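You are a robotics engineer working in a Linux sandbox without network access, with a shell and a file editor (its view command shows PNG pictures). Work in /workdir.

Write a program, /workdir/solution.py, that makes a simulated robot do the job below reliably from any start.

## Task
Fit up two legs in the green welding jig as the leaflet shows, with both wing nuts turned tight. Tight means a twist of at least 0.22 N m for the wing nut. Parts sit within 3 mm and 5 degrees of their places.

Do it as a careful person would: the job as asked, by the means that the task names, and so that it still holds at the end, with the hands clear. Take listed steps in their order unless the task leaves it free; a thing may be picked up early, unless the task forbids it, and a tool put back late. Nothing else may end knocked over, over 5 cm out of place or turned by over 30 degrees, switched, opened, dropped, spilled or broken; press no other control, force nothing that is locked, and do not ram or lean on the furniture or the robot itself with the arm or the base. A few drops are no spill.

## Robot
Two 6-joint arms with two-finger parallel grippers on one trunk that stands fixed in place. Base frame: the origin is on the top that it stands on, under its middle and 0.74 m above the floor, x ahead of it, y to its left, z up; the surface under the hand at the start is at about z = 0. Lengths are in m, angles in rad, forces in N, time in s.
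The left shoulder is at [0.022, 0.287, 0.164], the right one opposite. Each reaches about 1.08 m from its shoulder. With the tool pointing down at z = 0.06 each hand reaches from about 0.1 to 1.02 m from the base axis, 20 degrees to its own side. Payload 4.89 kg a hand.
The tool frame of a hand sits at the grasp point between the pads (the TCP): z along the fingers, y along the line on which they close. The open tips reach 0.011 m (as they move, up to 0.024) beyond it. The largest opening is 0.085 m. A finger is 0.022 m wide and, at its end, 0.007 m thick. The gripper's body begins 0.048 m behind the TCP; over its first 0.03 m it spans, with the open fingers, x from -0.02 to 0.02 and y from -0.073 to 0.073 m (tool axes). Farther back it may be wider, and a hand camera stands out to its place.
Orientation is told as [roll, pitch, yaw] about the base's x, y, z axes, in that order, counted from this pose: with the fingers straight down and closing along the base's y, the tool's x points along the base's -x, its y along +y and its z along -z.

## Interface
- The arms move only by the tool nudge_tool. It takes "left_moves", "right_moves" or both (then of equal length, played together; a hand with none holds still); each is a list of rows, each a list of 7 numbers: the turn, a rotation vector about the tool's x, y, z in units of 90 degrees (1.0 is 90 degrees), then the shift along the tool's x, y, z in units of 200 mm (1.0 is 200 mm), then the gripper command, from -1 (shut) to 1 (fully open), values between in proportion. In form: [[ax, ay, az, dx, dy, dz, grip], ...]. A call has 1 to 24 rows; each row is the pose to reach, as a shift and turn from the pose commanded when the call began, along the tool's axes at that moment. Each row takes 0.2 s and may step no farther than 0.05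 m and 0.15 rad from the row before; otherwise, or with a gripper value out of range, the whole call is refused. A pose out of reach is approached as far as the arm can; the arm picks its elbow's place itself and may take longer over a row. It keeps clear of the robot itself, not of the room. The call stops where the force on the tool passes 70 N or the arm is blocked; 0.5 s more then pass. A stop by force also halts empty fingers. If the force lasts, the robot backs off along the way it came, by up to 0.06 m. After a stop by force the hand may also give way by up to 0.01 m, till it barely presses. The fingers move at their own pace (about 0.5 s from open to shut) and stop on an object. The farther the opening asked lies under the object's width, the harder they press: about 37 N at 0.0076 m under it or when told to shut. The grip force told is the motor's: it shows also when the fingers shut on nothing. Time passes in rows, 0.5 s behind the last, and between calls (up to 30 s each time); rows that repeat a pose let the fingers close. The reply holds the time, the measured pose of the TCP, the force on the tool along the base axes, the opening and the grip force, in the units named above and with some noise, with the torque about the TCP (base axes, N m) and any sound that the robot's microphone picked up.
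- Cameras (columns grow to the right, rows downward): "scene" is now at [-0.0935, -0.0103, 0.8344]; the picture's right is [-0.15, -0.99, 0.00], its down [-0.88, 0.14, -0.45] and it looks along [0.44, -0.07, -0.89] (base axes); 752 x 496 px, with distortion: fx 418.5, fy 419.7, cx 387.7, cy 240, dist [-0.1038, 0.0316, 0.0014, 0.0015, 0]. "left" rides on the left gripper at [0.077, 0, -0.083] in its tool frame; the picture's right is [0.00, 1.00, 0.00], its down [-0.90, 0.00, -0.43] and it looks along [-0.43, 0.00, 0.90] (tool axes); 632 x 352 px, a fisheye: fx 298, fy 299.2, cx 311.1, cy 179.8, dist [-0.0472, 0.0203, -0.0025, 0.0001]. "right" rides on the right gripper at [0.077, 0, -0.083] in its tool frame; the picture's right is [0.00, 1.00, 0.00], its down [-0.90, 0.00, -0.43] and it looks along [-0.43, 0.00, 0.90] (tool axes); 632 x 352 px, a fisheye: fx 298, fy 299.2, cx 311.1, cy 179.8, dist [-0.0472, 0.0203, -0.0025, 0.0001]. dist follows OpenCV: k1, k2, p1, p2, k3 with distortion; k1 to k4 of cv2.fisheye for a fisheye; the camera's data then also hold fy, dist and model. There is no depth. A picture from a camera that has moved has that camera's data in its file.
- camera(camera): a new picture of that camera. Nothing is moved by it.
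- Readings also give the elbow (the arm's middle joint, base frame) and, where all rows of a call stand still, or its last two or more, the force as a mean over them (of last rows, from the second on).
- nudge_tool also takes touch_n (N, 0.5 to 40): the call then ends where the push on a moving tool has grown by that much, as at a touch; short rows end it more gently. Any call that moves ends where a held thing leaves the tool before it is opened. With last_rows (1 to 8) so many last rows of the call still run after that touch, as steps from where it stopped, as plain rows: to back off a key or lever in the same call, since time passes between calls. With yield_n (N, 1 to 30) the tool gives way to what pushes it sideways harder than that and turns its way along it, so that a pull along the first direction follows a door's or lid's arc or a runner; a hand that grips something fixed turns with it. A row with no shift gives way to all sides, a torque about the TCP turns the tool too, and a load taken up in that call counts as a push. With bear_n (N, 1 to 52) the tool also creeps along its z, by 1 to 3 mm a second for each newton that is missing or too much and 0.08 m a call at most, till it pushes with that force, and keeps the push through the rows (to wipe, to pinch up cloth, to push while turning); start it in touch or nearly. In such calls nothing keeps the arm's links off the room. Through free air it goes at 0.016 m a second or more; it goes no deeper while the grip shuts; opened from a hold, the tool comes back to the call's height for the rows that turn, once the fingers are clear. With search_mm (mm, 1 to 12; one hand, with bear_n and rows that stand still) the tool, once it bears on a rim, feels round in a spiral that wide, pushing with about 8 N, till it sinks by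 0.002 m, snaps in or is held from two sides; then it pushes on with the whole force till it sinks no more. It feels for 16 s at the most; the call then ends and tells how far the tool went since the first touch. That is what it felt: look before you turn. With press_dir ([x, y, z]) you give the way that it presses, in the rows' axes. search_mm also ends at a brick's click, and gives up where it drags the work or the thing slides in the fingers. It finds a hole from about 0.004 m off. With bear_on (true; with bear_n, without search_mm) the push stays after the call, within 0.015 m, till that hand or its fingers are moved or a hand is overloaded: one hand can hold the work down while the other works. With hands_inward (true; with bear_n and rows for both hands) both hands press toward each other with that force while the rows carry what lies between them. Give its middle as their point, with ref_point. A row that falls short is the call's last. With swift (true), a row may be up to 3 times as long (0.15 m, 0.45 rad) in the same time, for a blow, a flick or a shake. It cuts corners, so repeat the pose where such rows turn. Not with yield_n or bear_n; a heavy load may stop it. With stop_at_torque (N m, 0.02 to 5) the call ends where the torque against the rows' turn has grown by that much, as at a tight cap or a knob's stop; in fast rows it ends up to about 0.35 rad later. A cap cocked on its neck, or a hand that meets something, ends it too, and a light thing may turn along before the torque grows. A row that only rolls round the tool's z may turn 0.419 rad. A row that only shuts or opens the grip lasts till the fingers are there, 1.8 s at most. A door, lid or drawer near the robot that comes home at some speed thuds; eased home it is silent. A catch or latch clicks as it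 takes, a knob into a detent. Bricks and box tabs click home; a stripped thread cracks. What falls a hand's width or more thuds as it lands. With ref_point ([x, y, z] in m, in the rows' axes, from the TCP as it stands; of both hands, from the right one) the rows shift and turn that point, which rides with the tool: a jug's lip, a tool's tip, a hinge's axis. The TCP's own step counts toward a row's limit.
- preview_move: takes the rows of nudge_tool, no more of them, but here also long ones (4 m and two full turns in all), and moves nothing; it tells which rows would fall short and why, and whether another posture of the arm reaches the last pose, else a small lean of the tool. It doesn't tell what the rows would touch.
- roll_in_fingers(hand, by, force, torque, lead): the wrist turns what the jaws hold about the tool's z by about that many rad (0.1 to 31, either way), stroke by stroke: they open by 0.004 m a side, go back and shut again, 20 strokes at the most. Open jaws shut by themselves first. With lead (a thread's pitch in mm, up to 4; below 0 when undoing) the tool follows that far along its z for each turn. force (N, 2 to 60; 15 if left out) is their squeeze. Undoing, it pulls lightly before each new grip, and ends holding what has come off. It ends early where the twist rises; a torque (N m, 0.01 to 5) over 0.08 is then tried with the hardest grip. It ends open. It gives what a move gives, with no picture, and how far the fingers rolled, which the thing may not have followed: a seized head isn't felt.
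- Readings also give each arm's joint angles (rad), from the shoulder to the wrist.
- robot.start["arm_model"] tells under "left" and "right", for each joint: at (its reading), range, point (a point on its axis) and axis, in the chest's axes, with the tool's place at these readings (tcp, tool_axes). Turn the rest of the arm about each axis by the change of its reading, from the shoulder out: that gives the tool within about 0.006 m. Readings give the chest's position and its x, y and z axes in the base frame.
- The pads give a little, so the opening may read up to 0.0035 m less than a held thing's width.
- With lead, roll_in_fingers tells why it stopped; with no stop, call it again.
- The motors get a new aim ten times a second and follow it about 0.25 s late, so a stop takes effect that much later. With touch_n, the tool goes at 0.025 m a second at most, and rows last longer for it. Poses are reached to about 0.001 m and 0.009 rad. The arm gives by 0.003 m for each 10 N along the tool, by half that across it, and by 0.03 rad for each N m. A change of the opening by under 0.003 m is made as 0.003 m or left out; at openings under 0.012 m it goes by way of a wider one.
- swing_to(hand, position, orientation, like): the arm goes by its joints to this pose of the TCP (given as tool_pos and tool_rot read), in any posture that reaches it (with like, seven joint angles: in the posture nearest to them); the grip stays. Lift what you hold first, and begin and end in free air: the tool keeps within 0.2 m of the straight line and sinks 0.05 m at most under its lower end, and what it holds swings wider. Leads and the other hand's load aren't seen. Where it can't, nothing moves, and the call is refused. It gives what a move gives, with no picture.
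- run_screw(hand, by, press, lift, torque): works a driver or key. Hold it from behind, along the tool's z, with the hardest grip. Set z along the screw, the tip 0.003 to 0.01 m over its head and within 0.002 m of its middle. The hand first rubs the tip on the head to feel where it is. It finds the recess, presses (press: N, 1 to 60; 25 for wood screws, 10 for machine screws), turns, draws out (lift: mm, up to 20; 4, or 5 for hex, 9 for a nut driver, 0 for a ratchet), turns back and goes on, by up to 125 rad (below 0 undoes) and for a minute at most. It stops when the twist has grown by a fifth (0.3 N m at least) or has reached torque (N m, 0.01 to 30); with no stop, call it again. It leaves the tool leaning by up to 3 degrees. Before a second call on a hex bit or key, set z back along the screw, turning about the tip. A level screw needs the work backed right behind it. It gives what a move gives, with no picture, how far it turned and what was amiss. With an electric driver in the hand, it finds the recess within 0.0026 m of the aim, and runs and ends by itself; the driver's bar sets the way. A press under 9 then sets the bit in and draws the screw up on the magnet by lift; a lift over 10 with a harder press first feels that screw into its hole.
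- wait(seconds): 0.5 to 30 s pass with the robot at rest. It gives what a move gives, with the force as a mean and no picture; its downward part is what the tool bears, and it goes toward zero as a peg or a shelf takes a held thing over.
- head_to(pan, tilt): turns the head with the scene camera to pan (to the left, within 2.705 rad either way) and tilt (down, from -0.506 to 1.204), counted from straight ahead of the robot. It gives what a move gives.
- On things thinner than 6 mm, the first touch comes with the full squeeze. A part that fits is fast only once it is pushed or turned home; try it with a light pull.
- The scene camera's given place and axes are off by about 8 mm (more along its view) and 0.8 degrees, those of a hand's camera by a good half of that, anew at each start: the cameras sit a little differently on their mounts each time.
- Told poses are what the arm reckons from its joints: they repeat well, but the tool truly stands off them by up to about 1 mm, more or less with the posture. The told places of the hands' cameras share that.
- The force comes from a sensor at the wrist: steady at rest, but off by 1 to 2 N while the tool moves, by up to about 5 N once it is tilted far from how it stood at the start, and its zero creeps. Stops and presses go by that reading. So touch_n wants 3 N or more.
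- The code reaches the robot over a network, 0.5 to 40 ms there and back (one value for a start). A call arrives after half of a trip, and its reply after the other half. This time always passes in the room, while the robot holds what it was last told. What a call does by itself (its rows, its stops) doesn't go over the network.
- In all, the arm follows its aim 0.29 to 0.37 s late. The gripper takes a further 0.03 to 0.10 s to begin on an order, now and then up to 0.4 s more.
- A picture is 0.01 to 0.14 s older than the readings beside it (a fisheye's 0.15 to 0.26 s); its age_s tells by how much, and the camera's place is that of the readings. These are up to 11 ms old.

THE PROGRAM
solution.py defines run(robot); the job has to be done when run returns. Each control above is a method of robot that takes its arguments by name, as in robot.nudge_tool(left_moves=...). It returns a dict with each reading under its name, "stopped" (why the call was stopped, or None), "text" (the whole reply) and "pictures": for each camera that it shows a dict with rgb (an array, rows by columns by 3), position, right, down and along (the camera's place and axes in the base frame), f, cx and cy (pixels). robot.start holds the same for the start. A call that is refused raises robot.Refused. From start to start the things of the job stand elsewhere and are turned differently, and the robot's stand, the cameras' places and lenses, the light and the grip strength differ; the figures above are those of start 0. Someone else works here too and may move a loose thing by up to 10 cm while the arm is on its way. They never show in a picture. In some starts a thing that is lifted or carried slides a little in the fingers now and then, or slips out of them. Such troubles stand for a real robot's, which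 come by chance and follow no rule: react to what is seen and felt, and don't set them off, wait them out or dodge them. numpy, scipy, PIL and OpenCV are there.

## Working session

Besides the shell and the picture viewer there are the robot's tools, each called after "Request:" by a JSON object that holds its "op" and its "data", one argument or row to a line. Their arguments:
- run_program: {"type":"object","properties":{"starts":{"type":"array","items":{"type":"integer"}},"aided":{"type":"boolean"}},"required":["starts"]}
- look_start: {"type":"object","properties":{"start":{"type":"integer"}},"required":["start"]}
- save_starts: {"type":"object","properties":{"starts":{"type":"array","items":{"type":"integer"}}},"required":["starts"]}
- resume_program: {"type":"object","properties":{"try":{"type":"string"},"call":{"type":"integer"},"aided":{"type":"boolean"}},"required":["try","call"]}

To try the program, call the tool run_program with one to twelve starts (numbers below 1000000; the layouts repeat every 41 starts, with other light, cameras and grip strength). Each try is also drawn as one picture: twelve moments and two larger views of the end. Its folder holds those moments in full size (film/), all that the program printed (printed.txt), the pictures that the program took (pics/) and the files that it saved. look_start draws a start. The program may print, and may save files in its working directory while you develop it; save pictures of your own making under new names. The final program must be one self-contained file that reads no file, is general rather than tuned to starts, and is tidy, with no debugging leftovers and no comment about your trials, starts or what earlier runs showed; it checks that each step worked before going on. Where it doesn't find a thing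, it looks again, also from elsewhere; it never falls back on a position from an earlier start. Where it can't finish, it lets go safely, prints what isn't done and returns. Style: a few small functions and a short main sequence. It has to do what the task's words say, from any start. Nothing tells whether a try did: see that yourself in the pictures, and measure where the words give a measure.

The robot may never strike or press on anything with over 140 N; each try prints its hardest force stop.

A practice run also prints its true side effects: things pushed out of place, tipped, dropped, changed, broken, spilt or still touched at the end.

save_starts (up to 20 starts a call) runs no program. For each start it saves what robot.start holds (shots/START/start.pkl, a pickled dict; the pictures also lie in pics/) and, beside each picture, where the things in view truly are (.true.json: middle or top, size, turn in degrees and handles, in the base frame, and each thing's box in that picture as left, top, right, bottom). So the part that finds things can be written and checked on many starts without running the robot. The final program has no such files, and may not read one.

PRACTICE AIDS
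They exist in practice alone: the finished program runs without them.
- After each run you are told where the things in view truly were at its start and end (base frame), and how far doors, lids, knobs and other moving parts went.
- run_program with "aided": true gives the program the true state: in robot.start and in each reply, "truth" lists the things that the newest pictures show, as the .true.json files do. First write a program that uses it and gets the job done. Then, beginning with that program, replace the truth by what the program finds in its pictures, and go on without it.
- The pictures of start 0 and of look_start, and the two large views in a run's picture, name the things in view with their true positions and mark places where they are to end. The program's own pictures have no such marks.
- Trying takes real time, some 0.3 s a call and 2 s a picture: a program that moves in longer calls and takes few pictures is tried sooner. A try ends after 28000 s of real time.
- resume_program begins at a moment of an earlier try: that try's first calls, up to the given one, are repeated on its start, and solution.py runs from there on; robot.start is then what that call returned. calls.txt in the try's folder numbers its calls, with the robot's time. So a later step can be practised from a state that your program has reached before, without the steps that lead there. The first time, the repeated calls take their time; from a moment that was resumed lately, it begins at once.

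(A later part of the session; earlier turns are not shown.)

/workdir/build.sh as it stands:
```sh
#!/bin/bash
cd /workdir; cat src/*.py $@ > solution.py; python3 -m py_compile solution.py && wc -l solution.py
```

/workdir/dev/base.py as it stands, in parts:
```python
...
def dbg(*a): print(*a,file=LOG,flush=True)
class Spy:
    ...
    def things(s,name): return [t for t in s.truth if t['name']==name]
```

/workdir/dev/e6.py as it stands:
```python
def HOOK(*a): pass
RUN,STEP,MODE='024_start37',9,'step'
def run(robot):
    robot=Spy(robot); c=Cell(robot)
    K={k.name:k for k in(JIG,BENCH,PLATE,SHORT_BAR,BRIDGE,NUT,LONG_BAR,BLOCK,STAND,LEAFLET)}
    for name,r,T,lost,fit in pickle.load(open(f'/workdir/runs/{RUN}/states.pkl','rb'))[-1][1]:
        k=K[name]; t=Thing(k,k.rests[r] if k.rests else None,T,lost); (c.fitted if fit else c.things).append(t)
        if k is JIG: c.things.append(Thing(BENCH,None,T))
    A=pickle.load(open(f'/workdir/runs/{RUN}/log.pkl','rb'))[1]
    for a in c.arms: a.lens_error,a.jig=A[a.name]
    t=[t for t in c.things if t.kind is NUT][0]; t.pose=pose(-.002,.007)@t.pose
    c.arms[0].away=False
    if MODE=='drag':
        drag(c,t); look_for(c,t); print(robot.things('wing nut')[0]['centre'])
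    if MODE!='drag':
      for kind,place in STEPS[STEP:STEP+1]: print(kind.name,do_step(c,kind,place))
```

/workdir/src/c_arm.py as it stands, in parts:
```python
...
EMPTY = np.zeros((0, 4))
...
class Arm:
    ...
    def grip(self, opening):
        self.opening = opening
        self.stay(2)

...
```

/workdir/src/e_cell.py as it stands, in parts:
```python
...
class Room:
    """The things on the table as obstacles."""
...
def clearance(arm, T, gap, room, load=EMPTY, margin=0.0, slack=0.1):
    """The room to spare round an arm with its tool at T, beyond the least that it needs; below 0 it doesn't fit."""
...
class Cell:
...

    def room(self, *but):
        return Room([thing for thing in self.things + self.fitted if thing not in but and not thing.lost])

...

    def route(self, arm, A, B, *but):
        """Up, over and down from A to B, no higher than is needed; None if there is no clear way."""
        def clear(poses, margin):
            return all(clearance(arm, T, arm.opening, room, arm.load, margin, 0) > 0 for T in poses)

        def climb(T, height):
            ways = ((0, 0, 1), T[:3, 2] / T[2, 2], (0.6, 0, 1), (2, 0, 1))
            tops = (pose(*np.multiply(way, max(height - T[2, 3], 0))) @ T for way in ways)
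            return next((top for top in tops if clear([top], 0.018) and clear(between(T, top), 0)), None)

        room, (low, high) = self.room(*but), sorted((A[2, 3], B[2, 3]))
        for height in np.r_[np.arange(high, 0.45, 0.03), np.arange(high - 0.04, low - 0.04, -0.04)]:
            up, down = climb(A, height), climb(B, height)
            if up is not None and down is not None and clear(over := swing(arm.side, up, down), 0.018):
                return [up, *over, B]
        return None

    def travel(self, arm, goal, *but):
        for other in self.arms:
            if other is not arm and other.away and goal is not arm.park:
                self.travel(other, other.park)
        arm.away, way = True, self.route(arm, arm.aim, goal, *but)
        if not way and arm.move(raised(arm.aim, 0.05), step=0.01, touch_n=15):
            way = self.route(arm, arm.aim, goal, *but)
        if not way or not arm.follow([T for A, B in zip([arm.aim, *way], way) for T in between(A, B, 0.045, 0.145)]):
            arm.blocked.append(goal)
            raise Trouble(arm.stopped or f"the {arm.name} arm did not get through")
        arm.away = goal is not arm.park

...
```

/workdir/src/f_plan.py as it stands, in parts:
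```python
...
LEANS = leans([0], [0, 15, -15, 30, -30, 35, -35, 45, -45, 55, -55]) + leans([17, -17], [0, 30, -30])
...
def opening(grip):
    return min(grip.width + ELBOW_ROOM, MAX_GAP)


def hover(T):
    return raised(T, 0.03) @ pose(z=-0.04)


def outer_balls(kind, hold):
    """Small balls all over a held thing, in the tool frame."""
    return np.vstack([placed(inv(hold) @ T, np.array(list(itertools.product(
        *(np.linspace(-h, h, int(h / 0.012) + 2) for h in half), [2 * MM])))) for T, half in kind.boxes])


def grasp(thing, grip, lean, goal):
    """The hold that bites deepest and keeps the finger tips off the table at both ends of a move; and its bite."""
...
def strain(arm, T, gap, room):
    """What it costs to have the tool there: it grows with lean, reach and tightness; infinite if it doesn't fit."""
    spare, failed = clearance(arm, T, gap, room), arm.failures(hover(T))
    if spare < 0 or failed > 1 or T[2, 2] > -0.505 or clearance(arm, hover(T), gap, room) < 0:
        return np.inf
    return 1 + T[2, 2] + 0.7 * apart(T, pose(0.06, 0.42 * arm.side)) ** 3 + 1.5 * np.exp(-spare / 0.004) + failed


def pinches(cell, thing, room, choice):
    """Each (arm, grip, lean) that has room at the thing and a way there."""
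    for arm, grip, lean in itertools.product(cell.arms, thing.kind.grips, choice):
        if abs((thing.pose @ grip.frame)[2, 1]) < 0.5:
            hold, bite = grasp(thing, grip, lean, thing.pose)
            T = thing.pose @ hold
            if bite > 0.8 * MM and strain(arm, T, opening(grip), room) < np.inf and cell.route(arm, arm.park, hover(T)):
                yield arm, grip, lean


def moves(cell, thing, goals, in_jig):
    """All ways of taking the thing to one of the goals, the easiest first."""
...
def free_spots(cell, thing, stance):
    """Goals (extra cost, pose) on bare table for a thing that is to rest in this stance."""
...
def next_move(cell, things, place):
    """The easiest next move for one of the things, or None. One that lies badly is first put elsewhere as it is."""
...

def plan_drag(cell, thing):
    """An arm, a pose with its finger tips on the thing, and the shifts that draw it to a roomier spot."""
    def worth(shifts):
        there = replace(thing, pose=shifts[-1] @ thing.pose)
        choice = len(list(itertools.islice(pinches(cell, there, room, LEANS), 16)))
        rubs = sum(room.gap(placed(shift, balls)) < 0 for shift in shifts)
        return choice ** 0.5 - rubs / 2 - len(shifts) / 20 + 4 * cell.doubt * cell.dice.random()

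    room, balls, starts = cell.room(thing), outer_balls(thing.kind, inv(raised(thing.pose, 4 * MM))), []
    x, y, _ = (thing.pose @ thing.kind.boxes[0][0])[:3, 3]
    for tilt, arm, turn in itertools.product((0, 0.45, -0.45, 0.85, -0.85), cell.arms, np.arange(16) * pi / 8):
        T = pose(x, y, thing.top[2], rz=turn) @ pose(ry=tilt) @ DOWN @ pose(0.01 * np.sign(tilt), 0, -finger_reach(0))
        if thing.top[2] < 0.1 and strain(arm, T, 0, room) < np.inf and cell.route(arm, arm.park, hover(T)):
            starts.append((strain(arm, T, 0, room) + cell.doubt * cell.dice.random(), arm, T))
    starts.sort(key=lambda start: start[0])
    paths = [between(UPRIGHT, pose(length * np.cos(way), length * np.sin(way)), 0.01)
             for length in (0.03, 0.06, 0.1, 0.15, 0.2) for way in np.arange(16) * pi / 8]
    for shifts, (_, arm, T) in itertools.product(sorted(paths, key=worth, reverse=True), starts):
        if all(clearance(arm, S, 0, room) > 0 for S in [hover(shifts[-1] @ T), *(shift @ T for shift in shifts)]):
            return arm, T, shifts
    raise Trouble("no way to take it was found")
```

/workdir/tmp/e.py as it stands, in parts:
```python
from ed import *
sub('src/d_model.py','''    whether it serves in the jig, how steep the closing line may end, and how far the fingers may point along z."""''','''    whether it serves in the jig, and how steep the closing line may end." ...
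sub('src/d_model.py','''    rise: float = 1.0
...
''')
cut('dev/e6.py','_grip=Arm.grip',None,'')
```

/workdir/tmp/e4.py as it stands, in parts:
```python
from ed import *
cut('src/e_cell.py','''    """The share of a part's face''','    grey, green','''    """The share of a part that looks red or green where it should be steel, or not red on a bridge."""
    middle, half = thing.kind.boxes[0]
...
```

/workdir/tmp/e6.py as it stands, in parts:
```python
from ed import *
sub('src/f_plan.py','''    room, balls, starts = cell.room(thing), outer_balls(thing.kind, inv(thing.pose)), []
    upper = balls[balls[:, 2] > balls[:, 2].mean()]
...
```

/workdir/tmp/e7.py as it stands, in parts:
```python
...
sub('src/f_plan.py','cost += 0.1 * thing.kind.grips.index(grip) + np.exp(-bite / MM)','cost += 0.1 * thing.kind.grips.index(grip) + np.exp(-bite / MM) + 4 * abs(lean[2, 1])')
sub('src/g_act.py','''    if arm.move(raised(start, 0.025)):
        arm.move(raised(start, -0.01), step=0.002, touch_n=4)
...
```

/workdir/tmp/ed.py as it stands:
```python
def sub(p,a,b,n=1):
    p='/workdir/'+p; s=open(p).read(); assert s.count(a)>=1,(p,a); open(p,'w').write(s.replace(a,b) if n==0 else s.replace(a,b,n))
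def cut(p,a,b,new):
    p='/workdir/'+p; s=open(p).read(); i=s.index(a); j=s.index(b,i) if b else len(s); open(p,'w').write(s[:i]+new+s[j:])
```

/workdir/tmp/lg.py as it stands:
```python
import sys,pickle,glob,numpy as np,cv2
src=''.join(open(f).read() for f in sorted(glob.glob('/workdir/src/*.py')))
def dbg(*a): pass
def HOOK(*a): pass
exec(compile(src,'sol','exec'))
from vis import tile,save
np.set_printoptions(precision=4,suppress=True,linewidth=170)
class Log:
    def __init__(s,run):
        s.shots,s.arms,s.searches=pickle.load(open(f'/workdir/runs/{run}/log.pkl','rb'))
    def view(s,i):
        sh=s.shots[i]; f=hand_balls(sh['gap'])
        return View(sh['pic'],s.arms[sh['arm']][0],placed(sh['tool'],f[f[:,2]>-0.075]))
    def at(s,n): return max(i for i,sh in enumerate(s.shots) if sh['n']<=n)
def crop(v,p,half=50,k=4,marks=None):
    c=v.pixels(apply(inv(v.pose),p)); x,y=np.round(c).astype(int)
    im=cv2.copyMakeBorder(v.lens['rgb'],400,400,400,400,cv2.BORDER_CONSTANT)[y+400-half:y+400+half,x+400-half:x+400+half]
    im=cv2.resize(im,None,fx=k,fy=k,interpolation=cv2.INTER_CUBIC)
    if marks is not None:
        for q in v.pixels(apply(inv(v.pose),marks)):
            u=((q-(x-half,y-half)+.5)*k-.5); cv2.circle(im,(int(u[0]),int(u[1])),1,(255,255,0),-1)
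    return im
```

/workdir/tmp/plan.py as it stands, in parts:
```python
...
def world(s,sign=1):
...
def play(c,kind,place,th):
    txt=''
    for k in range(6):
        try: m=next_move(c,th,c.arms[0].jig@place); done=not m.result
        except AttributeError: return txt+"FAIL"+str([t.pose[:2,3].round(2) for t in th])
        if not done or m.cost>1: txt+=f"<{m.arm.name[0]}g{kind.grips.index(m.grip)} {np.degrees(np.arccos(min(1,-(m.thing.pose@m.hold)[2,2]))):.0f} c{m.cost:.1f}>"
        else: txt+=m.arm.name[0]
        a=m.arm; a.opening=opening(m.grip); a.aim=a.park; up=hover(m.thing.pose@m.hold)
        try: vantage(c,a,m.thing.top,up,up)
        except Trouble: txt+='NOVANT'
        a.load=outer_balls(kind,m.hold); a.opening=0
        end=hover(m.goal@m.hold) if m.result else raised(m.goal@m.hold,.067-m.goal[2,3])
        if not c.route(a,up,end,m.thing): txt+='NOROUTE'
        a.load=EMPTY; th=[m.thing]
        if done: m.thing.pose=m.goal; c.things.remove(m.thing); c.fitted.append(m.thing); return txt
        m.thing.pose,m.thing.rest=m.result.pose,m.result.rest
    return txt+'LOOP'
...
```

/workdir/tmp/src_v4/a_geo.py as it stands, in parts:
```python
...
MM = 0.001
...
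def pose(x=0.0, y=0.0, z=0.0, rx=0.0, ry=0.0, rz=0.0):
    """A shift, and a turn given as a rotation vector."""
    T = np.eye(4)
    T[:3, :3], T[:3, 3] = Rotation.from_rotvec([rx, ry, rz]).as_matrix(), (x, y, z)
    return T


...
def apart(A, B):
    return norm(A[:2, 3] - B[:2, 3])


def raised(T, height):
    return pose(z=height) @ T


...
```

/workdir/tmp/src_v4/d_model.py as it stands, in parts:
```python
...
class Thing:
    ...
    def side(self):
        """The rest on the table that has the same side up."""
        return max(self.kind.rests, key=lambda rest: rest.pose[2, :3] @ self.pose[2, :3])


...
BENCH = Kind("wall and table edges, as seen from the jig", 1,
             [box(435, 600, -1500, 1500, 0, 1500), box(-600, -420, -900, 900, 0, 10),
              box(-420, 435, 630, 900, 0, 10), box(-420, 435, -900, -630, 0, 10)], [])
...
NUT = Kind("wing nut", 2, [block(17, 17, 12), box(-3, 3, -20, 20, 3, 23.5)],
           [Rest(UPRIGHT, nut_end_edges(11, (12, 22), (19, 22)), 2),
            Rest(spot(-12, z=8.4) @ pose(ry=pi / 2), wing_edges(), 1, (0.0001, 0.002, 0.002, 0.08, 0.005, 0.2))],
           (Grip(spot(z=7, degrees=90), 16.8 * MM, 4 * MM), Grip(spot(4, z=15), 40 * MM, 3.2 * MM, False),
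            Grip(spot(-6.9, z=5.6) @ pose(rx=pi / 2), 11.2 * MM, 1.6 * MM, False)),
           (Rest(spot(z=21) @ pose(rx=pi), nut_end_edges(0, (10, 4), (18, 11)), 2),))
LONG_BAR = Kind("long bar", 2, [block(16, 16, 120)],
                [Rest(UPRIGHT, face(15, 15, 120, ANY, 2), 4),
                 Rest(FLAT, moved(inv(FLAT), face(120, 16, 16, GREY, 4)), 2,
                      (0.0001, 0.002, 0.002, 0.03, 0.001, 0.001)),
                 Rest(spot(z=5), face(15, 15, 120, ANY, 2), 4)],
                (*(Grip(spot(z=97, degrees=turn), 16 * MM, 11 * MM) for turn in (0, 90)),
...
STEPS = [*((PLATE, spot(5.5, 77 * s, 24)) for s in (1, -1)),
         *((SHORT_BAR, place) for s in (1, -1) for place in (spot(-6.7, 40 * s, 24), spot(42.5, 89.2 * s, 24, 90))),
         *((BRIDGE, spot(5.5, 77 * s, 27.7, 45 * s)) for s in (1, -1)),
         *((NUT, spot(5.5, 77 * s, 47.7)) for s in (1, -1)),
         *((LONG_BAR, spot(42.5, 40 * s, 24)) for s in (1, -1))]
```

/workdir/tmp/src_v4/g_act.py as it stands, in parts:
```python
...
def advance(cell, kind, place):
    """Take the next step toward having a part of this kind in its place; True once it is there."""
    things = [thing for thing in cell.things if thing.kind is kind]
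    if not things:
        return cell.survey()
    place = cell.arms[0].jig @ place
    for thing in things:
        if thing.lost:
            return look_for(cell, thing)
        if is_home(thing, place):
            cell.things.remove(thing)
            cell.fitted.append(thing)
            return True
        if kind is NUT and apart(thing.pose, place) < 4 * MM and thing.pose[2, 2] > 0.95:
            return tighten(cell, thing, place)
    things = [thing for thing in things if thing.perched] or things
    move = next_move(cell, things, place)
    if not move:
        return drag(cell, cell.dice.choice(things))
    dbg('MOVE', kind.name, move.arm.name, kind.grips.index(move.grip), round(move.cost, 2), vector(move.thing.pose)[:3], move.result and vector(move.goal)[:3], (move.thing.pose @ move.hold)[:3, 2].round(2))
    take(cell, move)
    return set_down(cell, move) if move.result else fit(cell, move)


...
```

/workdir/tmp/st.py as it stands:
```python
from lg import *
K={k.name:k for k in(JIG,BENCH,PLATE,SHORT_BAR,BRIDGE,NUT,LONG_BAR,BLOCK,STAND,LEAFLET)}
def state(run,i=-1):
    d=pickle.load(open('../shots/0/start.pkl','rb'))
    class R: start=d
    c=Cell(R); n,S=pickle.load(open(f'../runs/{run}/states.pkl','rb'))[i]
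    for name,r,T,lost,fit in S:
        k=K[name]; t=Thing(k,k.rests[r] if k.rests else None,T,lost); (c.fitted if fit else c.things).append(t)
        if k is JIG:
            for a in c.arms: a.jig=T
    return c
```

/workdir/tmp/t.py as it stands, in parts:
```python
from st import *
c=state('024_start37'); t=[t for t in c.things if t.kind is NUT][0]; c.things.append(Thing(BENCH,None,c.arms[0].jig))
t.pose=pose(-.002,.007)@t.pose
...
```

```bash
cd /workdir/runs/031_start37; grep -v '^#' dev.txt | cut -c1-150 | head -60; grep -n -m1 -A22 MOVE dev.txt | cut -c1-260
```

```text
MOVE wing nut right 2 4.32 [ 0.1736 -0.3667  0.0084] [ 0.5285 -0.4515  0.0084] [-0.43 -0.36 -0.83]
MEASURE wing nut 0.93 0.91 [  -0.    -0.2    0.5   -9.6    0.  -169.9]
TROUBLE wing nut the fingers did not close on it
FOUND wing nut 1 0.91 [ 0.1664 -0.3615  0.01  ] True
FOUND wing nut 1 0.45 [ 0.1924 -0.355   0.01  ] True
FOUND wing nut 1 0.43 [ 0.1913 -0.3666  0.01  ] True
FOUND wing nut 1 0.43 [ 0.1386 -0.3622  0.01  ] True
FOUND wing nut 1 0.38 [ 0.1551 -0.378   0.01  ] True
FOUND wing nut 0 0.33 [ 0.1716 -0.3668  0.0152] False
FOUND wing nut 1 0.28 [ 0.2584 -0.3781  0.01  ] True
FOUND wing nut 0 0.24 [ 0.2871 -0.2908  0.0152] True
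FOUND wing nut 0 0.21 [ 0.2748 -0.3243  0.0152] True
FOUND wing nut 0 0.19 [ 0.2858 -0.3028  0.0152] True
FOUND wing nut 0 0.16 [ 0.236  -0.4364  0.0152] True
DRAG right [ 0.1664 -0.3615  0.01  ] [-0.0765  0.1848] [-0.2875 -0.6941 -0.66  ]
MEASURE wing nut 0.91 0.85 [ -0.1  -0.6   0.1 -41.6   6.5 -19.9]
FOUND wing nut 1 0.84 [ 0.1644 -0.3566  0.01  ] True
FOUND wing nut 1 0.42 [ 0.1369 -0.3608  0.01  ] True
FOUND wing nut 1 0.4 [ 0.1914 -0.3537  0.01  ] True
FOUND wing nut 1 0.41 [ 0.1372 -0.3564  0.01  ] True
FOUND wing nut 1 0.4 [ 0.1515 -0.3497  0.01  ] True
FOUND wing nut 1 0.37 [ 0.1473 -0.3741  0.01  ] True
FOUND wing nut 0 0.28 [ 0.1687 -0.3598  0.0152] False
FOUND wing nut 0 0.22 [ 0.2691 -0.3892  0.0152] True
FOUND wing nut 0 0.19 [ 0.2527 -0.3818  0.0152] True
FOUND wing nut 0 0.17 [ 0.2439 -0.4358  0.0152] True
FOUND wing nut 0 0.18 [ 0.2486 -0.3654  0.0152] True
DRAG right [ 0.1644 -0.3566  0.01  ] [-0.0574  0.1386] [-0.2875 -0.6941 -0.66  ]
MEASURE wing nut 0.9 0.68 [  0.    0.6  -0.5  26.4   0.  -63.1]
FOUND wing nut 1 0.88 [ 0.1645 -0.3568  0.01  ] True
FOUND wing nut 1 0.41 [ 0.1907 -0.3533  0.01  ] True
FOUND wing nut 1 0.37 [ 0.1382 -0.3557  0.01  ] True
FOUND wing nut 1 0.35 [ 0.1493 -0.3747  0.01  ] True
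FOUND wing nut 1 0.31 [ 0.1493 -0.3648  0.01  ] True
FOUND wing nut 0 0.31 [ 0.1678 -0.3619  0.0152] False
FOUND wing nut 0 0.26 [ 0.2685 -0.3907  0.0152] True
FOUND wing nut 0 0.24 [ 0.2588 -0.3849  0.0152] True
FOUND wing nut 1 0.19 [ 0.1734 -0.1997  0.01  ] False
FOUND wing nut 0 0.13 [ 0.1784 -0.2409  0.0152] True
FOUND wing nut 0 0.11 [ 0.1663 -0.2054  0.0152] True
DRAG right [ 0.1645 -0.3568  0.01  ] [-0.0574  0.1386] [-0.2875 -0.6941 -0.66  ]
MEASURE wing nut 0.91 0.72 [  0.    0.8  -0.3  35.8  -0.4 -64.2]
FOUND wing nut 1 0.78 [ 0.1643 -0.3572  0.01  ] True
FOUND wing nut 1 0.43 [ 0.1368 -0.3549  0.01  ] True
FOUND wing nut 1 0.42 [ 0.1481 -0.3739  0.01  ] True
FOUND wing nut 1 0.4 [ 0.1516 -0.3506  0.01  ] True
FOUND wing nut 1 0.38 [ 0.1911 -0.3556  0.01  ] True
FOUND wing nut 1 0.35 [ 0.3052 -0.2892  0.01  ] True
FOUND wing nut 0 0.35 [ 0.1689 -0.3605  0.0152] False
FOUND wing nut 0 0.22 [ 0.2822 -0.3136  0.0152] True
FOUND wing nut 0 0.19 [ 0.2612 -0.3436  0.0152] True
FOUND wing nut 0 0.2 [ 0.2719 -0.33    0.0152] True
FOUND wing nut 0 0.18 [ 0.2517 -0.3669  0.0152] True
DRAG right [ 0.1643 -0.3572  0.01  ] [-0.0574  0.1386] [-0.2875 -0.6941 -0.66  ]
MEASURE wing nut 0.91 0.69 [  0.   -0.2  -0.  -24.3   0.1 -31.4]
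FOUND wing nut 1 0.78 [ 0.1641 -0.357   0.01  ] True
FOUND wing nut 1 0.4 [ 0.1911 -0.3541  0.01  ] True
FOUND wing nut 1 0.36 [ 0.1369 -0.3573  0.0099] True
FOUND wing nut 0 0.35 [ 0.1547 -0.3594  0.0152] False
FOUND wing nut 1 0.38 [ 0.1903 -0.3642  0.01  ] True
1:MOVE wing nut right 2 4.32 [ 0.1736 -0.3667  0.0084] [ 0.5285 -0.4515  0.0084] [-0.43 -0.36 -0.83]
2-#1 t904.6 nudge r 12  [0.2378, -0.3055, 0.1091] [-0.157, 0.255, 0.995] F [0.0, 0.6, -0.1] T [-0.06, -0.05, 0.0] gap 0.0221 0.1
3-#2 t905.6 wait r 0 {'seconds': 0.5} [0.238, -0.3053, 0.1097] [-0.159, 0.253, 0.997] F [-0.4, 0.9, -0.4] T [-0.13, -0.08, 0.0] gap 0.0221 0.0
4-#3 camera {'camera': 'right'}
5-#4 t908.9 nudge r 13  [0.1999, -0.3379, 0.0973] [-0.344, 0.496, 0.058] F [-0.3, 0.8, -0.3] T [-0.14, -0.07, 0.1] gap 0.0221 0.1
6-#5 t909.9 wait r 0 {'seconds': 0.5} [0.1999, -0.3378, 0.0974] [-0.342, 0.492, 0.059] F [-0.4, 0.6, -0.4] T [-0.12, -0.07, 0.09] gap 0.0221 0.0
7-#6 camera {'camera': 'right'}
8-MEASURE wing nut 0.93 0.91 [  -0.    -0.2    0.5   -9.6    0.  -169.9]
9-#7 t910.9 nudge r 2  [0.1823, -0.352, 0.0639] [-0.34, 0.496, 0.072] F [-0.2, 0.8, -0.4] T [-0.13, -0.04, 0.08] gap 0.0221 0.1
10-#8 t913.1 nudge r 8 {'touch_n': 6} [0.1823, -0.3522, 0.0342] [-0.342, 0.494, 0.071] F [-0.3, 0.8, -0.2] T [-0.13, -0.08, 0.11] gap 0.0221 0.0
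11-#9 t914.2 nudge r 2  [0.1823, -0.3523, 0.034] [-0.342, 0.494, 0.071] F [-0.8, 0.9, -0.2] T [-0.13, -0.13, 0.11] gap 0.0 27.5 stopped in row 2 (right hand): the held thing left the tool; the commanded pose is now the measured one
12-TROUBLE wing nut the fingers did not close on it
13-#10 t915.4 nudge r 2  [0.1823, -0.3523, 0.034] [-0.342, 0.494, 0.071] F [-0.5, 1.1, -0.3] T [-0.16, -0.08, 0.1] gap 0.012 0.1
14-#11 t917.6 nudge r 8  [0.1991, -0.3378, 0.0974] [-0.34, 0.494, 0.072] F [-0.6, 0.9, -1.1] T [-0.19, -0.06, 0.08] gap 0.012 0.2
15-#12 t921.5 nudge r 16  [0.2259, -0.3971, 0.1663] [0.096, 0.288, 0.33] F [-0.1, 0.3, -0.9] T [-0.07, 0.0, 0.04] gap 0.012 0.1
16-#13 t922.5 wait r 0 {'seconds': 0.5} [0.2258, -0.3971, 0.1662] [0.096, 0.288, 0.33] F [-0.2, 0.1, -1.0] T [-0.05, 0.0, 0.02] gap 0.012 0.2
17-#14 camera {'camera': 'right'}
18-#15 t925.6 nudge r 12  [0.251, -0.3418, 0.1708] [0.302, 0.0, 1.576] F [-0.7, -0.6, -0.9] T [0.03, -0.09, -0.01] gap 0.012 0.0
19-#16 t926.6 wait r 0 {'seconds': 0.5} [0.251, -0.3419, 0.1708] [0.3, 0.0, 1.574] F [-0.6, -0.3, -1.0] T [0.0, -0.08, 0.0] gap 0.012 0.1
20-#17 camera {'camera': 'right'}
21-#18 t929.2 nudge r 10  [0.2309, -0.298, 0.1897] [0.003, -0.002, 2.044] F [-0.2, -0.4, -0.4] T [0.06, -0.08, 0.0] gap 0.012 0.2
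22-#19 t930.2 wait r 0 {'seconds': 0.5} [0.2309, -0.2981, 0.1897] [0.003, -0.002, 2.044] F [-0.4, -0.2, -0.3] T [0.03, -0.1, -0.01] gap 0.012 0.1
23-#20 camera {'camera': 'right'}
```

```bash
cd /workdir/tmp; for f in ../runs/0{19,20,21,22,23,24}_start*/dev.txt; do grep -v '^#' $f | grep -E '^(MOVE|TROUBLE|SET)' | grep -A1 -E '^MOVE wing nut (left|right) 2' | cut -c1-130 | sed "s|^|$(basename $(dirname $f)) |"; done | head -20
cat > t5.py <<'E'
from st import *
c=state('024_start37'); J=c.arms[0].jig; c.things.append(Thing(BENCH,None,J))
t=[t for t in c.things if t.kind is NUT][0]; t.pose=pose(-.002,.007)@t.pose
print(t.top)
L=[o for o in c.things if o.kind is LONG_BAR]
for gone in ([L[0]],[L[1]],L):
  print([o.top for o in gone])
  room=c.room(t,*gone); keep=c.things; c.things=[o for o in keep if o not in gone]
  for a,g,l in pinches(c,t,room,LEANS):
    h,b=grasp(t,g,l,t.pose); T=t.pose@h
    print(a.name,NUT.grips.index(g),T[:3,2],round(l[2,1],2),b,clearance(a,T,opening(g),room))
  c.things=keep
E
python3 t5.py
```

```text
020_start0 MOVE wing nut right 2 3.11 [ 0.3881 -0.2074  0.0084] [ 0.5515 -0.3885  0.0084] [-0. -0. -1.]
020_start0 SET [-0.  -0.3 -0.2  3.2  2.9  0.2]
022_start1 MOVE wing nut right 2 1.59 [ 0.1681 -0.1201  0.0084] [ 0.3715 -0.4715  0.0084] [-0.  0. -1.]
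022_start1 SET [ 0.1 -0.5 -0.4  1.   0.4 -2.2]
022_start13 MOVE wing nut right 2 1.59 [ 0.4236 -0.4788  0.0084] [ 0.408  -0.48    0.0084] [ 0.  0. -1.]
022_start13 SET [-0.2  0.2 -0.7  2.6 -1.4 -3.2]
022_start13 --
022_start13 MOVE wing nut right 2 1.94 [ 0.5365 -0.1972  0.0084] [ 0.368  -0.46    0.0084] [-0.36  0.34 -0.87]
022_start13 SET [-0.6 -0.2 -1.  -1.8 -0.3 -0.3]
022_start7 MOVE wing nut left 2 2.49 [ 0.2806 -0.0033  0.019 ] [0.3915 0.4685 0.0084] [ 0.12 -0.23 -0.97]
022_start7 SET [ 0.1 -0.3  1.4  0.6  2.2  1.3]
022_start7 --
022_start7 MOVE wing nut right 2 2.65 [ 0.1678 -0.3962  0.0084] [ 0.348  -0.48    0.0084] [-0.57  0.02 -0.82]
022_start7 SET [ 0.3 -0.1  0.5 -0.7  2.8  0.3]
023_start19 MOVE wing nut right 2 1.54 [ 0.3495 -0.4875  0.0084] [ 0.348  -0.48    0.0084] [ 0.  0. -1.]
023_start19 SET [ 0.3 -0.2 -0.1  1.1 -2.8  3.7]
023_start21 MOVE wing nut right 2 1.77 [ 0.1712 -0.2688  0.0084] [ 0.36   -0.492   0.0084] [-0.12 -0.49 -0.87]
023_start21 TROUBLE wing nut it slipped from the fingers
023_start21 MOVE wing nut right 2 1.55 [ 0.1772 -0.2452  0.0084] [ 0.36   -0.468   0.0084] [-0.05 -0.25 -0.97]
023_start21 SET [-0.1 -0.2 -0.1  0.9 -2.3  1.3]
[ 0.1706 -0.3532  0.01  ]
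[array([ 0.2719, -0.3668,  0.125 ])]
right 2 [-0.4286 -0.3612 -0.8282] -0.29 0.0016 0.0007068053315479273
[array([ 0.3023, -0.3152,  0.125 ])]
right 2 [-0.4286 -0.3612 -0.8282] -0.29 0.0016 0.0007068053315479273
[array([ 0.2719, -0.3668,  0.125 ]), array([ 0.3023, -0.3152,  0.125 ])]
right 2 [-0.4867 -0.1147 -0.866 ] -0.0 0.0016 0.005005959655319626
right 2 [-0.5583 -0.1316 -0.8192] 0.0 0.0016 0.0009570857188430593
right 2 [-0.5583 -0.1316 -0.8192] -0.0 0.0016 0.005204960520748237
right 2 [-0.6882 -0.1622 -0.7071] 0.0 0.0016 0.00564849775414516
right 2 [-0.5448  0.1317 -0.8282] -0.29 0.0016 0.004211647938242436
right 2 [-0.4286 -0.3612 -0.8282] -0.29 0.0016 0.0007068053315479273
```

```bash
cd /workdir/tmp; cp src_v4/*.py ../src/; python3 - <<'E'
from ed import *
sub('src/d_model.py','11.2 * MM, 1.6 * MM, False)','11.2 * MM, 1.6 * MM, False, 0.25)')
sub('src/f_plan.py','''def plan_drag(''','''def clearing_move(cell, things, place):
    """If it is other loose parts that hem the things in, a move that puts one of those further off; else None."""
    def distance(T):
        return min(apart(T, thing.pose) for thing in things)

    known = cell.things
    near = [other for other in known if other.kind.grips and other not in things and distance(other.pose) < 0.2]
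    cell.things = [other for other in known if other not in near]
    helps = near and next_move(cell, things, place)
    cell.things = known
    for other in sorted(near, key=lambda other: distance(other.pose)) if helps else []:
        goals = [(cost, T) for cost, T in free_spots(cell, other, other.side.pose) if distance(T) > 0.22]
        for move in moves(cell, other, goals, False):
            return replace(move, result=Thing(other.kind, other.side, move.goal))
    return None


def plan_drag(''')
sub('src/g_act.py','move = next_move(cell, things, place)\n','move = next_move(cell, things, place) or clearing_move(cell, things, place)\n')
sub('src/g_act.py',"dbg('MOVE', kind.name, move.arm.name, kind.grips.index","dbg('MOVE', move.thing.kind.name, move.arm.name, move.thing.kind.grips.index")
sub('dev/e6.py','STEPS[STEP:STEP+1]','STEPS[STEP:]')
E
cat > t5.py <<'E'
from st import *
c=state('024_start37'); J=c.arms[0].jig; c.things.append(Thing(BENCH,None,J))
t=[t for t in c.things if t.kind is NUT][0]; t.pose=pose(-.002,.007)@t.pose
for k in range(4):
    m=next_move(c,[t],J@STEPS[9][1]) or clearing_move(c,[t],J@STEPS[9][1])
    print(m.thing.kind.name,m.arm.name,m.thing.kind.grips.index(m.grip),m.cost,m.goal[:3,3],(m.thing.pose@m.hold)[:3,2])
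    m.thing.pose,m.thing.rest=m.result.pose,m.result.rest
E
time python3 t5.py; cd ..; ./build.sh dev/base.py dev/e6.py
```

```text
long bar right 0 0.2077704427338868 [ 0.42 -0.48  0.  ] [-0.134  -0.2215 -0.9659]
long bar right 0 0.3404068709937298 [ 0.54 -0.44  0.  ] [-0.  0. -1.]
wing nut right 2 2.692422323006011 [ 0.4    -0.392   0.0084] [-0.5583 -0.1316 -0.8192]
wing nut right 1 1.3211818591012263 [ 0.4  -0.38  0.  ] [-0.     -0.8192 -0.5736]
1248 solution.py
real	0m53.186s
user	0m53.028s
sys	0m0.059s
```

Request:
{"op": "resume_program", "data": {
  "try": "024_start37",
  "call": 447,
  "aided": true
}}

```text
start 37: the program ran to its end; ended at 1381 s after 206 calls; force stops 0; side effects: none; picture: runs/032_start37/film.png
truly, at the start (base frame, m): fixing plate middle [0.294, 0.246, 0.02], turned -99.0 degrees; short bar middle [0.233, 0.363, 0.008], turned -94.0 degrees; short bar middle [0.176, 0.277, 0.008], turned -64.0 degrees; long bar middle [0.302, -0.317, 0.065], turned -120.0 degrees; clamp bridge middle [0.039, -0.23, 0.01], turned 54.0 degrees; fixing plate middle [0.28, 0.157, 0.02], turned -99.0 degrees; short bar middle [0.074, 0.187, 0.008], turned -120.0 degrees; short bar middle [0.09, 0.1, 0.008], turned -124.0 degrees; long bar middle [0.272, -0.369, 0.065], turned -120.0 degrees; clamp bridge middle [0.368, -0.092, 0.01], turned 139.0 degrees; wing nut middle [0.171, -0.357, 0.009], turned -166.0 degrees; wing nut middle [0.094, -0.133, 0.009], turned 13.0 degrees; leaflet middle [0.548, -0.115, 0.133], turned -86.0 degrees; post block middle [0.287, -0.343, 0.014], turned -120.0 degrees; plate stand middle [0.287, 0.202, 0.012], turned -99.0 degrees
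truly, at the end (base frame, m): fixing plate middle [0.244, 0.027, 0.026], turned 180.0 degrees; short bar middle [0.28, 0.039, 0.032], turned -180.0 degrees; short bar middle [0.231, -0.09, 0.032], turned 90.0 degrees; long bar middle [0.279, -0.09, 0.084], turned 180.0 degrees; clamp bridge middle [0.242, -0.128, 0.038], turned 135.0 degrees; fixing plate middle [0.243, -0.128, 0.026], turned 180.0 degrees; short bar middle [0.231, -0.01, 0.032], turned -90.0 degrees; short bar middle [0.28, -0.139, 0.032], turned 0.0 degrees; long bar middle [0.28, -0.01, 0.084], turned 0.0 degrees; clamp bridge middle [0.242, 0.028, 0.038], turned 45.0 degrees; wing nut middle [0.243, -0.127, 0.06], turned 126.0 degrees; wing nut middle [0.243, 0.027, 0.06], turned 157.0 degrees; leaflet middle [0.548, -0.115, 0.133], turned -86.0 degrees; post block middle [0.286, -0.342, 0.014], turned -120.0 degrees; plate stand middle [0.287, 0.202, 0.012], turned -99.0 degrees
wing nut True
long bar True
long bar True
```

```bash
cd /workdir/tmp; python3 - <<'E'
from ed import *
sub('tmp/plan.py','try: m=next_move(c,th,c.arms[0].jig@place); done=not m.result','try: m=next_move(c,th,c.arms[0].jig@place) or clearing_move(c,th,c.arms[0].jig@place); done=not m.result')
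sub('tmp/plan.py','''        if not done or m.cost>1:''','''        if m.thing.kind is not kind: txt+='[clear]'; m.thing.pose,m.thing.rest=m.result.pose,m.result.rest; continue
        if not done or m.cost>1:''')
E
export OMP_NUM_THREADS=1 OPENBLAS_NUM_THREADS=1; (python3 plan.py n $(seq 0 20) > p1.txt 2>&1 &  python3 plan.py n $(seq 21 40) > p2.txt 2>&1; wait); cat p1.txt p2.txt
```

```text
Still running in the background as job /tmp/bash_jobs.1000/678b62013833 (pid 2437).
```

```bash
cat /tmp/bash_jobs.1000/678b62013833/stdout | cut -c1-200
```

```text
0 l l l l <lg0 30 c0.7>l <lg1 35 c0.9>l <rg0 15 c0.6>r <rg2 30 c1.0>r <rg1 0 c1.6><rg1 55 c1.2>r <rg2 15 c2.6><rg1 55 c1.1>r r r 60
1 l l <lg0 15 c0.5>l <lg3 0 c0.7>l <lg3 30 c1.0>l - <rg0 15 c0.4>r <rg1 15 c0.5>r <rg1 55 c1.6>r <rg2 30 c1.8><rg1 55 c1.0>r r r 37
2 l l <lg0 15 c0.5>l <lg0 15 c0.5>l <lg0 15 c0.6>l <lg1 30 c0.9>l r <rg4 15 c1.9>r <rg1 55 c1.2>r <rg1 15 c1.3><rg1 55 c1.0>r r r 52
3 l r l l l <lg1 45 c1.2>l l <rg3 45 c1.2>r <rg1 0 c1.4><rg1 55 c1.0>r <rg1 0 c1.5><rg1 55 c1.0>r r r 38
4 l l l <lg0 15 c0.5>l <lg1 15 c0.6>l <lg0 30 c0.8>l r <rg0 15 c0.5>r <rg1 55 c1.0>r - r r 28
5 l l r <lg0 15 c0.4>l <rg0 15 c0.5>r <lg3 15 c0.9>l <rg0 15 c0.4>r <rg4 55 c2.0>NOROUTEr <rg1 30 c1.7><rg1 55 c1.0>r <rg2 30 c1.8><rg1 55 c0.9>r r r 64
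6 l l r <lg0 15 c0.6>l <lg1 30 c0.9>l <lg1 45 c1.3>l l r <rg1 0 c1.3><rg1 55 c1.1>r <rg1 0 c1.5><rg1 55 c1.0>r r r 51
7 l l <lg0 15 c0.4>l <lg1 30 c0.6>l <lg3 30 c0.9>l <lg1 55 c1.8>l l <rg0 15 c0.4>r <rg1 15 c1.5><rg1 55 c1.0>r <lg2 45 c3.3>NOROUTE<lg1 55 c1.0>l r r 50
8 l l l l r <lg0 15 c0.5>l l <rg0 30 c0.6>r <rg1 55 c1.1>r <rg1 0 c1.2><rg1 55 c1.0>r r r 25
9 l r r l l <lg0 15 c0.5>l l <rg0 15 c0.4>r <rg1 15 c1.6><rg1 55 c1.0>r - r r 21
10 l l l l l <lg3 35 c1.3>l <rg0 15 c0.7>r <rg3 35 c1.2>r <rg1 55 c1.2>r <rg1 15 c1.6><rg1 55 c1.1>r r r 21
11 l l <lg0 15 c0.5>l <lg0 15 c0.5>l <lg0 15 c0.5>l <lg1 55 c1.8>l l r <rg1 15 c1.4><rg1 55 c1.1>r <rg1 0 c1.4><rg1 55 c1.1>r r r 59
12 l l l <lg1 15 c0.7>l <lg1 35 c1.0>l <lg1 35 c1.2>l l r <rg1 15 c1.6><rg1 55 c1.2>r <rg1 15 c2.5><rg1 55 c1.1>r l r 39
13 l l l <lg0 15 c0.5>l <lg3 15 c0.8>l <lg3 35 c1.2>l l l <rg1 30 c1.7><rg1 55 c1.1>r <rg2 30 c2.0><rg1 55 c1.0>r r r 41
14 l r l l <lg1 15 c0.6>l <lg1 30 c0.9>l r r <rg1 55 c1.2>r <rg1 55 c1.2>r r r 15
15 l l l l r <lg0 15 c0.5>l l <rg1 30 c0.7>r <rg1 55 c1.6>r <rg1 0 c1.3><rg1 55 c1.0>r r r 25
16 l l <lg0 15 c0.3>l <lg0 30 c0.6>l <lg1 15 c0.8>l <lg3 35 c1.2>l r <rg0 30 c0.7>r <rg1 55 c1.1>r <rg1 35 c2.1><rg1 55 c1.0>r r r 45
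17 l l l l <lg1 15 c0.6>l <lg1 35 c1.1>l l l <rg1 55 c1.0>r <rg1 35 c1.9><rg1 55 c1.0>r r r 20
18 l l l l <lg1 15 c0.5>l <lg3 30 c1.0>l r r <rg2 15 c1.6><rg1 55 c1.0>r <rg2 45 c3.0><rg1 55 c1.0>r r r 33
19 l l <lg0 15 c0.4>l <lg0 15 c0.4>l <lg0 30 c0.6>l <lg0 30 c0.7>l l <rg0 30 c0.5>r <rg1 55 c1.2>r <rg1 55 c1.3>r r r 43
20 l l <lg0 15 c0.4>l <lg0 15 c0.4>l <lg0 15 c0.4>l <lg1 35 c0.9>l l <rg0 17 c1.6>r <rg1 0 c1.5><rg1 55 c1.2>r <lg2 15 c2.1><lg1 55 c1.1>l r r 65
21 l l l l <lg0 15 c0.4>l <lg1 30 c1.0>l <lg1 15 c0.8>l - <rg1 55 c1.3>r <rg1 0 c1.3><rg1 55 c1.0>r r r 27
22 l l l l r <lg1 15 c0.7>l r <rg0 15 c0.7>r <rg1 55 c1.1>r <rg1 0 c1.4><rg1 55 c1.0>r r r 19
23 l l l l <lg0 15 c0.5>l <lg1 35 c1.1>l r <rg0 15 c0.5>r <rg1 15 c1.4><rg1 55 c1.0>r <rg2 15 c1.6><rg1 55 c1.0>r r r 49
24 l l l l <lg3 30 c1.0>l <lg1 45 c1.2>l r <rg0 35 c0.8>r <rg1 0 c1.3><rg1 55 c1.0>r <rg1 45 c2.0><rg1 55 c1.0>r r r 39
25 l l l l <lg0 15 c0.4>l <lg3 30 c1.0>l r <rg0 30 c0.6>r <rg2 15 c1.8><rg1 55 c1.1>r <rg2 0 c1.8><rg1 55 c1.0>r r r 38
26 l l l <lg0 15 c0.5>l <lg3 15 c0.8>l <lg1 35 c1.0>l r r <rg2 15 c1.7><rg1 55 c1.1>r <rg1 15 c1.7><rg1 55 c1.1>r r r 58
27 l r l <lg0 30 c0.7>l <lg1 30 c0.8>l <lg1 30 c1.1>l <rg0 30 c0.6>r <rg2 45 c1.3>r <rg1 0 c1.2><rg1 55 c1.0>r <rg1 30 c1.5><rg1 55 c0.9>r r r 56
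28 l l l <lg0 15 c0.4>l <lg1 30 c0.8>l <lg3 35 c1.1>l r <rg1 30 c0.9>r <rg1 55 c1.1>r <rg1 15 c1.4><rg1 55 c1.0>r r r 33
29 l l l l <lg0 15 c0.4>l <lg1 30 c0.8>l r r <rg1 0 c1.7><rg1 55 c1.2>r <rg1 30 c1.9><rg1 55 c1.0>r r r 28
30 l l l <lg3 15 c0.7>l <lg1 15 c0.6>l <lg3 30 c1.0>l r r <rg1 55 c1.1>r <rg1 15 c1.5><rg1 55 c1.0>r r r 32
31 l l <lg0 15 c0.6>l <lg0 15 c0.6>l <lg1 30 c0.9>l <lg1 30 c1.0>l r <rg0 15 c0.4>r <rg1 0 c1.5><rg1 55 c1.1>r <rg1 15 c1.5><rg1 55 c1.1>r r r 64
32 l r r r r <lg0 30 c0.7>l r r <rg1 55 c1.1>r <rg1 45 c1.6>r r r 17
33 l l l l <lg1 15 c0.6>l <lg0 30 c0.7>l r <rg4 45 c1.3>r <rg1 0 c1.3><rg1 55 c1.0>r <rg1 55 c1.6>r r r 29
34 l l l <lg0 15 c0.3>l <lg2 0 c0.8>l <lg1 30 c0.8>l <rg0 15 c0.3>r <rg1 15 c0.6>r <rg1 45 c1.6>r <rg1 0 c1.3><rg1 55 c1.0>r r <rg0 15 c0.3>r 50
35 l l l l r <lg1 15 c0.6>l r r <rg1 0 c1.6><rg1 55 c1.2>r <rg2 0 c1.9><rg1 55 c1.1>r r r 31
36 l l l l l <lg1 15 c0.6>l r <rg1 0 c0.4>r <rg1 15 c1.3><rg1 55 c1.0>r <rg2 0 c2.0><rg1 55 c1.0>r r r 33
37 l l <lg0 15 c0.4>l <lg1 15 c0.4>l <lg3 30 c0.9>l <lg1 45 c1.8>l r <rg1 30 c0.7>r <rg1 0 c1.5><rg1 55 c1.0>r [clear][clear]<rg2 35 c2.9><lg1 55 c1.2>l r r 85
38 l l l <lg0 15 c0.5>l <lg3 30 c0.9>l r l <rg4 45 c1.4>r <rg1 0 c1.3><rg1 55 c1.1>r <rg1 0 c1.4><rg1 55 c1.0>r r r 44
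39 l l l <lg0 15 c0.5>l <lg1 30 c0.9>l <lg1 30 c1.0>l l <rg1 30 c0.8>r <rg1 15 c1.6><rg1 55 c1.2>r <rg1 30 c1.6><rg1 55 c1.0>r r r 41
40 l l l l <lg0 15 c0.4>l <lg1 15 c0.7>l r r <rg1 15 c1.4><rg1 55 c1.0>r <rg1 30 c1.6><rg1 55 c1.0>r r r 45
```

```bash
cd /workdir/tmp; cat > t6.py <<'E'
from plan import *
import plan
for s,idx in((5,7),(7,9)):
    c=world(s)
    for n,(kind,place) in enumerate(STEPS[:idx+1]):
        th=[t for t in c.things if t.kind is kind]
        if n<idx: play(c,kind,place,th); continue
        m=next_move(c,th,c.arms[0].jig@place); a=m.arm; up=hover(m.thing.pose@m.hold); end=hover(m.goal@m.hold)
        print(s,m.thing.top,m.goal[:3,3],up[:3,3],up[:3,2],up[:3,0],end[:3,3],end[:3,2])
        room=c.room(m.thing); load=outer_balls(kind,m.hold)
        for T in(up,end):
          for gap,ld in((0,EMPTY),(m.grip.width,EMPTY),(0,load)):
            print([round(clearance(a,raised(T,h),gap,room,ld,0,0)*1000) for h in np.arange(0,.35,.03)])
        a.load=load;a.opening=0
        print(bool(c.route(a,up,a.park,m.thing)),bool(c.route(a,a.park,end,m.thing)),bool(c.route(a,up,end,m.thing)))
E
python3 t6.py
```

```text
5 [ 0.221 -0.413  0.02 ] [ 0.38 -0.48  0.  ] [ 0.2352 -0.5028  0.0808] [-0.1281  0.8091 -0.5736] [-0.0897  0.5665  0.8192] [ 0.3157 -0.5443  0.0808] [ 0.5792  0.5792 -0.5736]
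[15, 7, 3, 1, 3, 8, 15, 22, 28, 32, 35, 38]
[14, 7, 2, 1, 3, 8, 14, 22, 27, 31, 34, 38]
[-3, -15, -27, -37, -31, -20, -16, -13, -10, -5, -3, 1]
[10, 7, 7, 10, 15, 23, 31, 37, 44, 53, 59, 63]
[10, 7, 7, 10, 14, 20, 27, 33, 41, 50, 55, 59]
[10, 7, 7, 10, 15, 23, 27, 33, 40, 48, 54, 57]
False True False
7 [ 0.1689 -0.3879  0.01  ] [0.4    0.472  0.0084] [ 0.2137 -0.3812  0.0898] [-0.7067  0.0247 -0.7071] [ 0.7067 -0.0247 -0.7071] [0.4445 0.4664 0.0898] [-0.7071  0.     -0.7071]
[13, 9, 4, 3, -3, -1000, -1000, -1000, -1000, -1000, -1000, -1000]
[12, 8, 3, 2, -3, -1000, -1000, -1000, -1000, -1000, -1000, -1000]
[11, 8, 2, -1, -3, -1000, -1000, -1000, -1000, -1000, -1000, -1000]
[45, 45, 45, 45, 45, 45, 45, 45, 45, 45, 45, 45]
[45, 45, 45, 45, 45, 45, 45, 45, 45, 45, 45, 45]
[45, 45, 45, 45, 45, 45, 45, 45, 45, 45, 45, 45]
False True False
```

```bash
cd /workdir/tmp; python3 - <<'E'
from ed import *
sub('src/e_cell.py','''    def route(self, arm, A, B, *but):
        """Up, over and down from A to B, no higher than is needed; None if there is no clear way."""
        def clear(poses, margin):
            return all(clearance(arm, T, arm.opening, room, arm.load, margin, 0) > 0 for T in poses)
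''','''    def route(self, arm, A, B, load=EMPTY, but=None):
        """Up, over and down from A to B, no higher than is needed; None if there is no clear way."""
        def clear(poses, margin):
            return all(clearance(arm, T, arm.opening, room, load, margin, 0) > 0 for T in poses)
''')
sub('src/e_cell.py','room, (low, high) = self.room(*but), sorted','room, (low, high) = self.room(but), sorted')
sub('src/e_cell.py','def travel(self, arm, goal, *but):','def travel(self, arm, goal, but=None):')
sub('src/e_cell.py','self.route(arm, arm.aim, goal, *but)','self.route(arm, arm.aim, goal, arm.load, but)',0)
sub('src/e_cell.py','''    def room(self, *but):
        return Room([thing for thing in self.things + self.fitted if thing not in but and not thing.lost])''','''    def room(self, but=None):
        return Room([thing for thing in self.things + self.fitted if thing is not but and not thing.lost])''')
sub('src/f_plan.py','''    """Each (arm, grip, lean) that has room at the thing and a way there."""''','''    """Each (arm, grip, lean) that has room at the thing and a way out with it."""''')
sub('src/f_plan.py','''            if bite > 0.8 * MM and strain(arm, T, opening(grip), room) < np.inf and cell.route(arm, arm.park, hover(T)):
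''','''            if (bite > 0.8 * MM and strain(arm, T, opening(grip), room) < np.inf
                    and cell.route(arm, hover(T), arm.park, outer_balls(thing.kind, hold), thing)):
''')
sub('tmp/plan.py','c.route(a,up,end,m.thing)','c.route(a,up,end,a.load,m.thing)')
E
export OMP_NUM_THREADS=1 OPENBLAS_NUM_THREADS=1; (python3 plan.py n 5 20 18 0 > p1.txt 2>&1 &  python3 plan.py n 7 37 11 > p2.txt 2>&1; wait); cat p1.txt p2.txt
```

```text
5 l l r <lg0 15 c0.4>l <rg0 15 c0.5>r <lg3 15 c0.9>l <rg0 15 c0.4>r <rg2 34 c2.0>r <rg1 30 c1.7><rg1 55 c1.0>r <rg2 30 c1.8><rg1 55 c0.9>r r r 71
20 l l <lg0 15 c0.4>l <lg0 15 c0.4>l <lg0 15 c0.4>l <lg1 35 c0.9>l l <rg0 17 c1.6>r <rg1 0 c1.5><rg1 55 c1.2>r <lg2 15 c2.1><lg1 55 c1.1>l r r 73
18 l l l l <lg1 15 c0.5>l <lg3 30 c1.0>l r r <rg2 15 c1.6><rg1 55 c1.0>r <rg2 45 c3.0><rg1 55 c1.0>r r r 38
0 l l l l <lg0 30 c0.7>l <lg1 35 c0.9>l <rg0 15 c0.6>r <rg2 30 c1.0>r <rg1 0 c1.6><rg1 55 c1.2>r <rg2 15 c2.6><rg1 55 c1.1>r r r 68
7 l l <lg0 15 c0.4>l <lg1 30 c0.6>l <lg3 30 c0.9>l <lg1 55 c1.8>l l <rg0 15 c0.4>r <rg1 15 c1.5><rg1 55 c1.0>r <rg2 45 c3.4><rg1 55 c1.0>r r r 49
37 l l <lg0 15 c0.4>l <lg1 15 c0.4>l <lg3 30 c0.9>l <lg1 45 c1.8>l r <rg1 30 c0.7>r <rg1 0 c1.5><rg1 55 c1.0>r [clear][clear]<rg2 35 c2.9><lg1 55 c1.2>l r r 93
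11 l l <lg0 15 c0.5>l <lg0 15 c0.5>l <lg0 15 c0.5>l <lg1 55 c1.8>l l r <rg1 15 c1.4><rg1 55 c1.1>r <rg1 0 c1.4><rg1 55 c1.1>r r r 66
```

```bash
cd /workdir; ./build.sh dev/base.py dev/hook.py
```

```text
1276 solution.py
```

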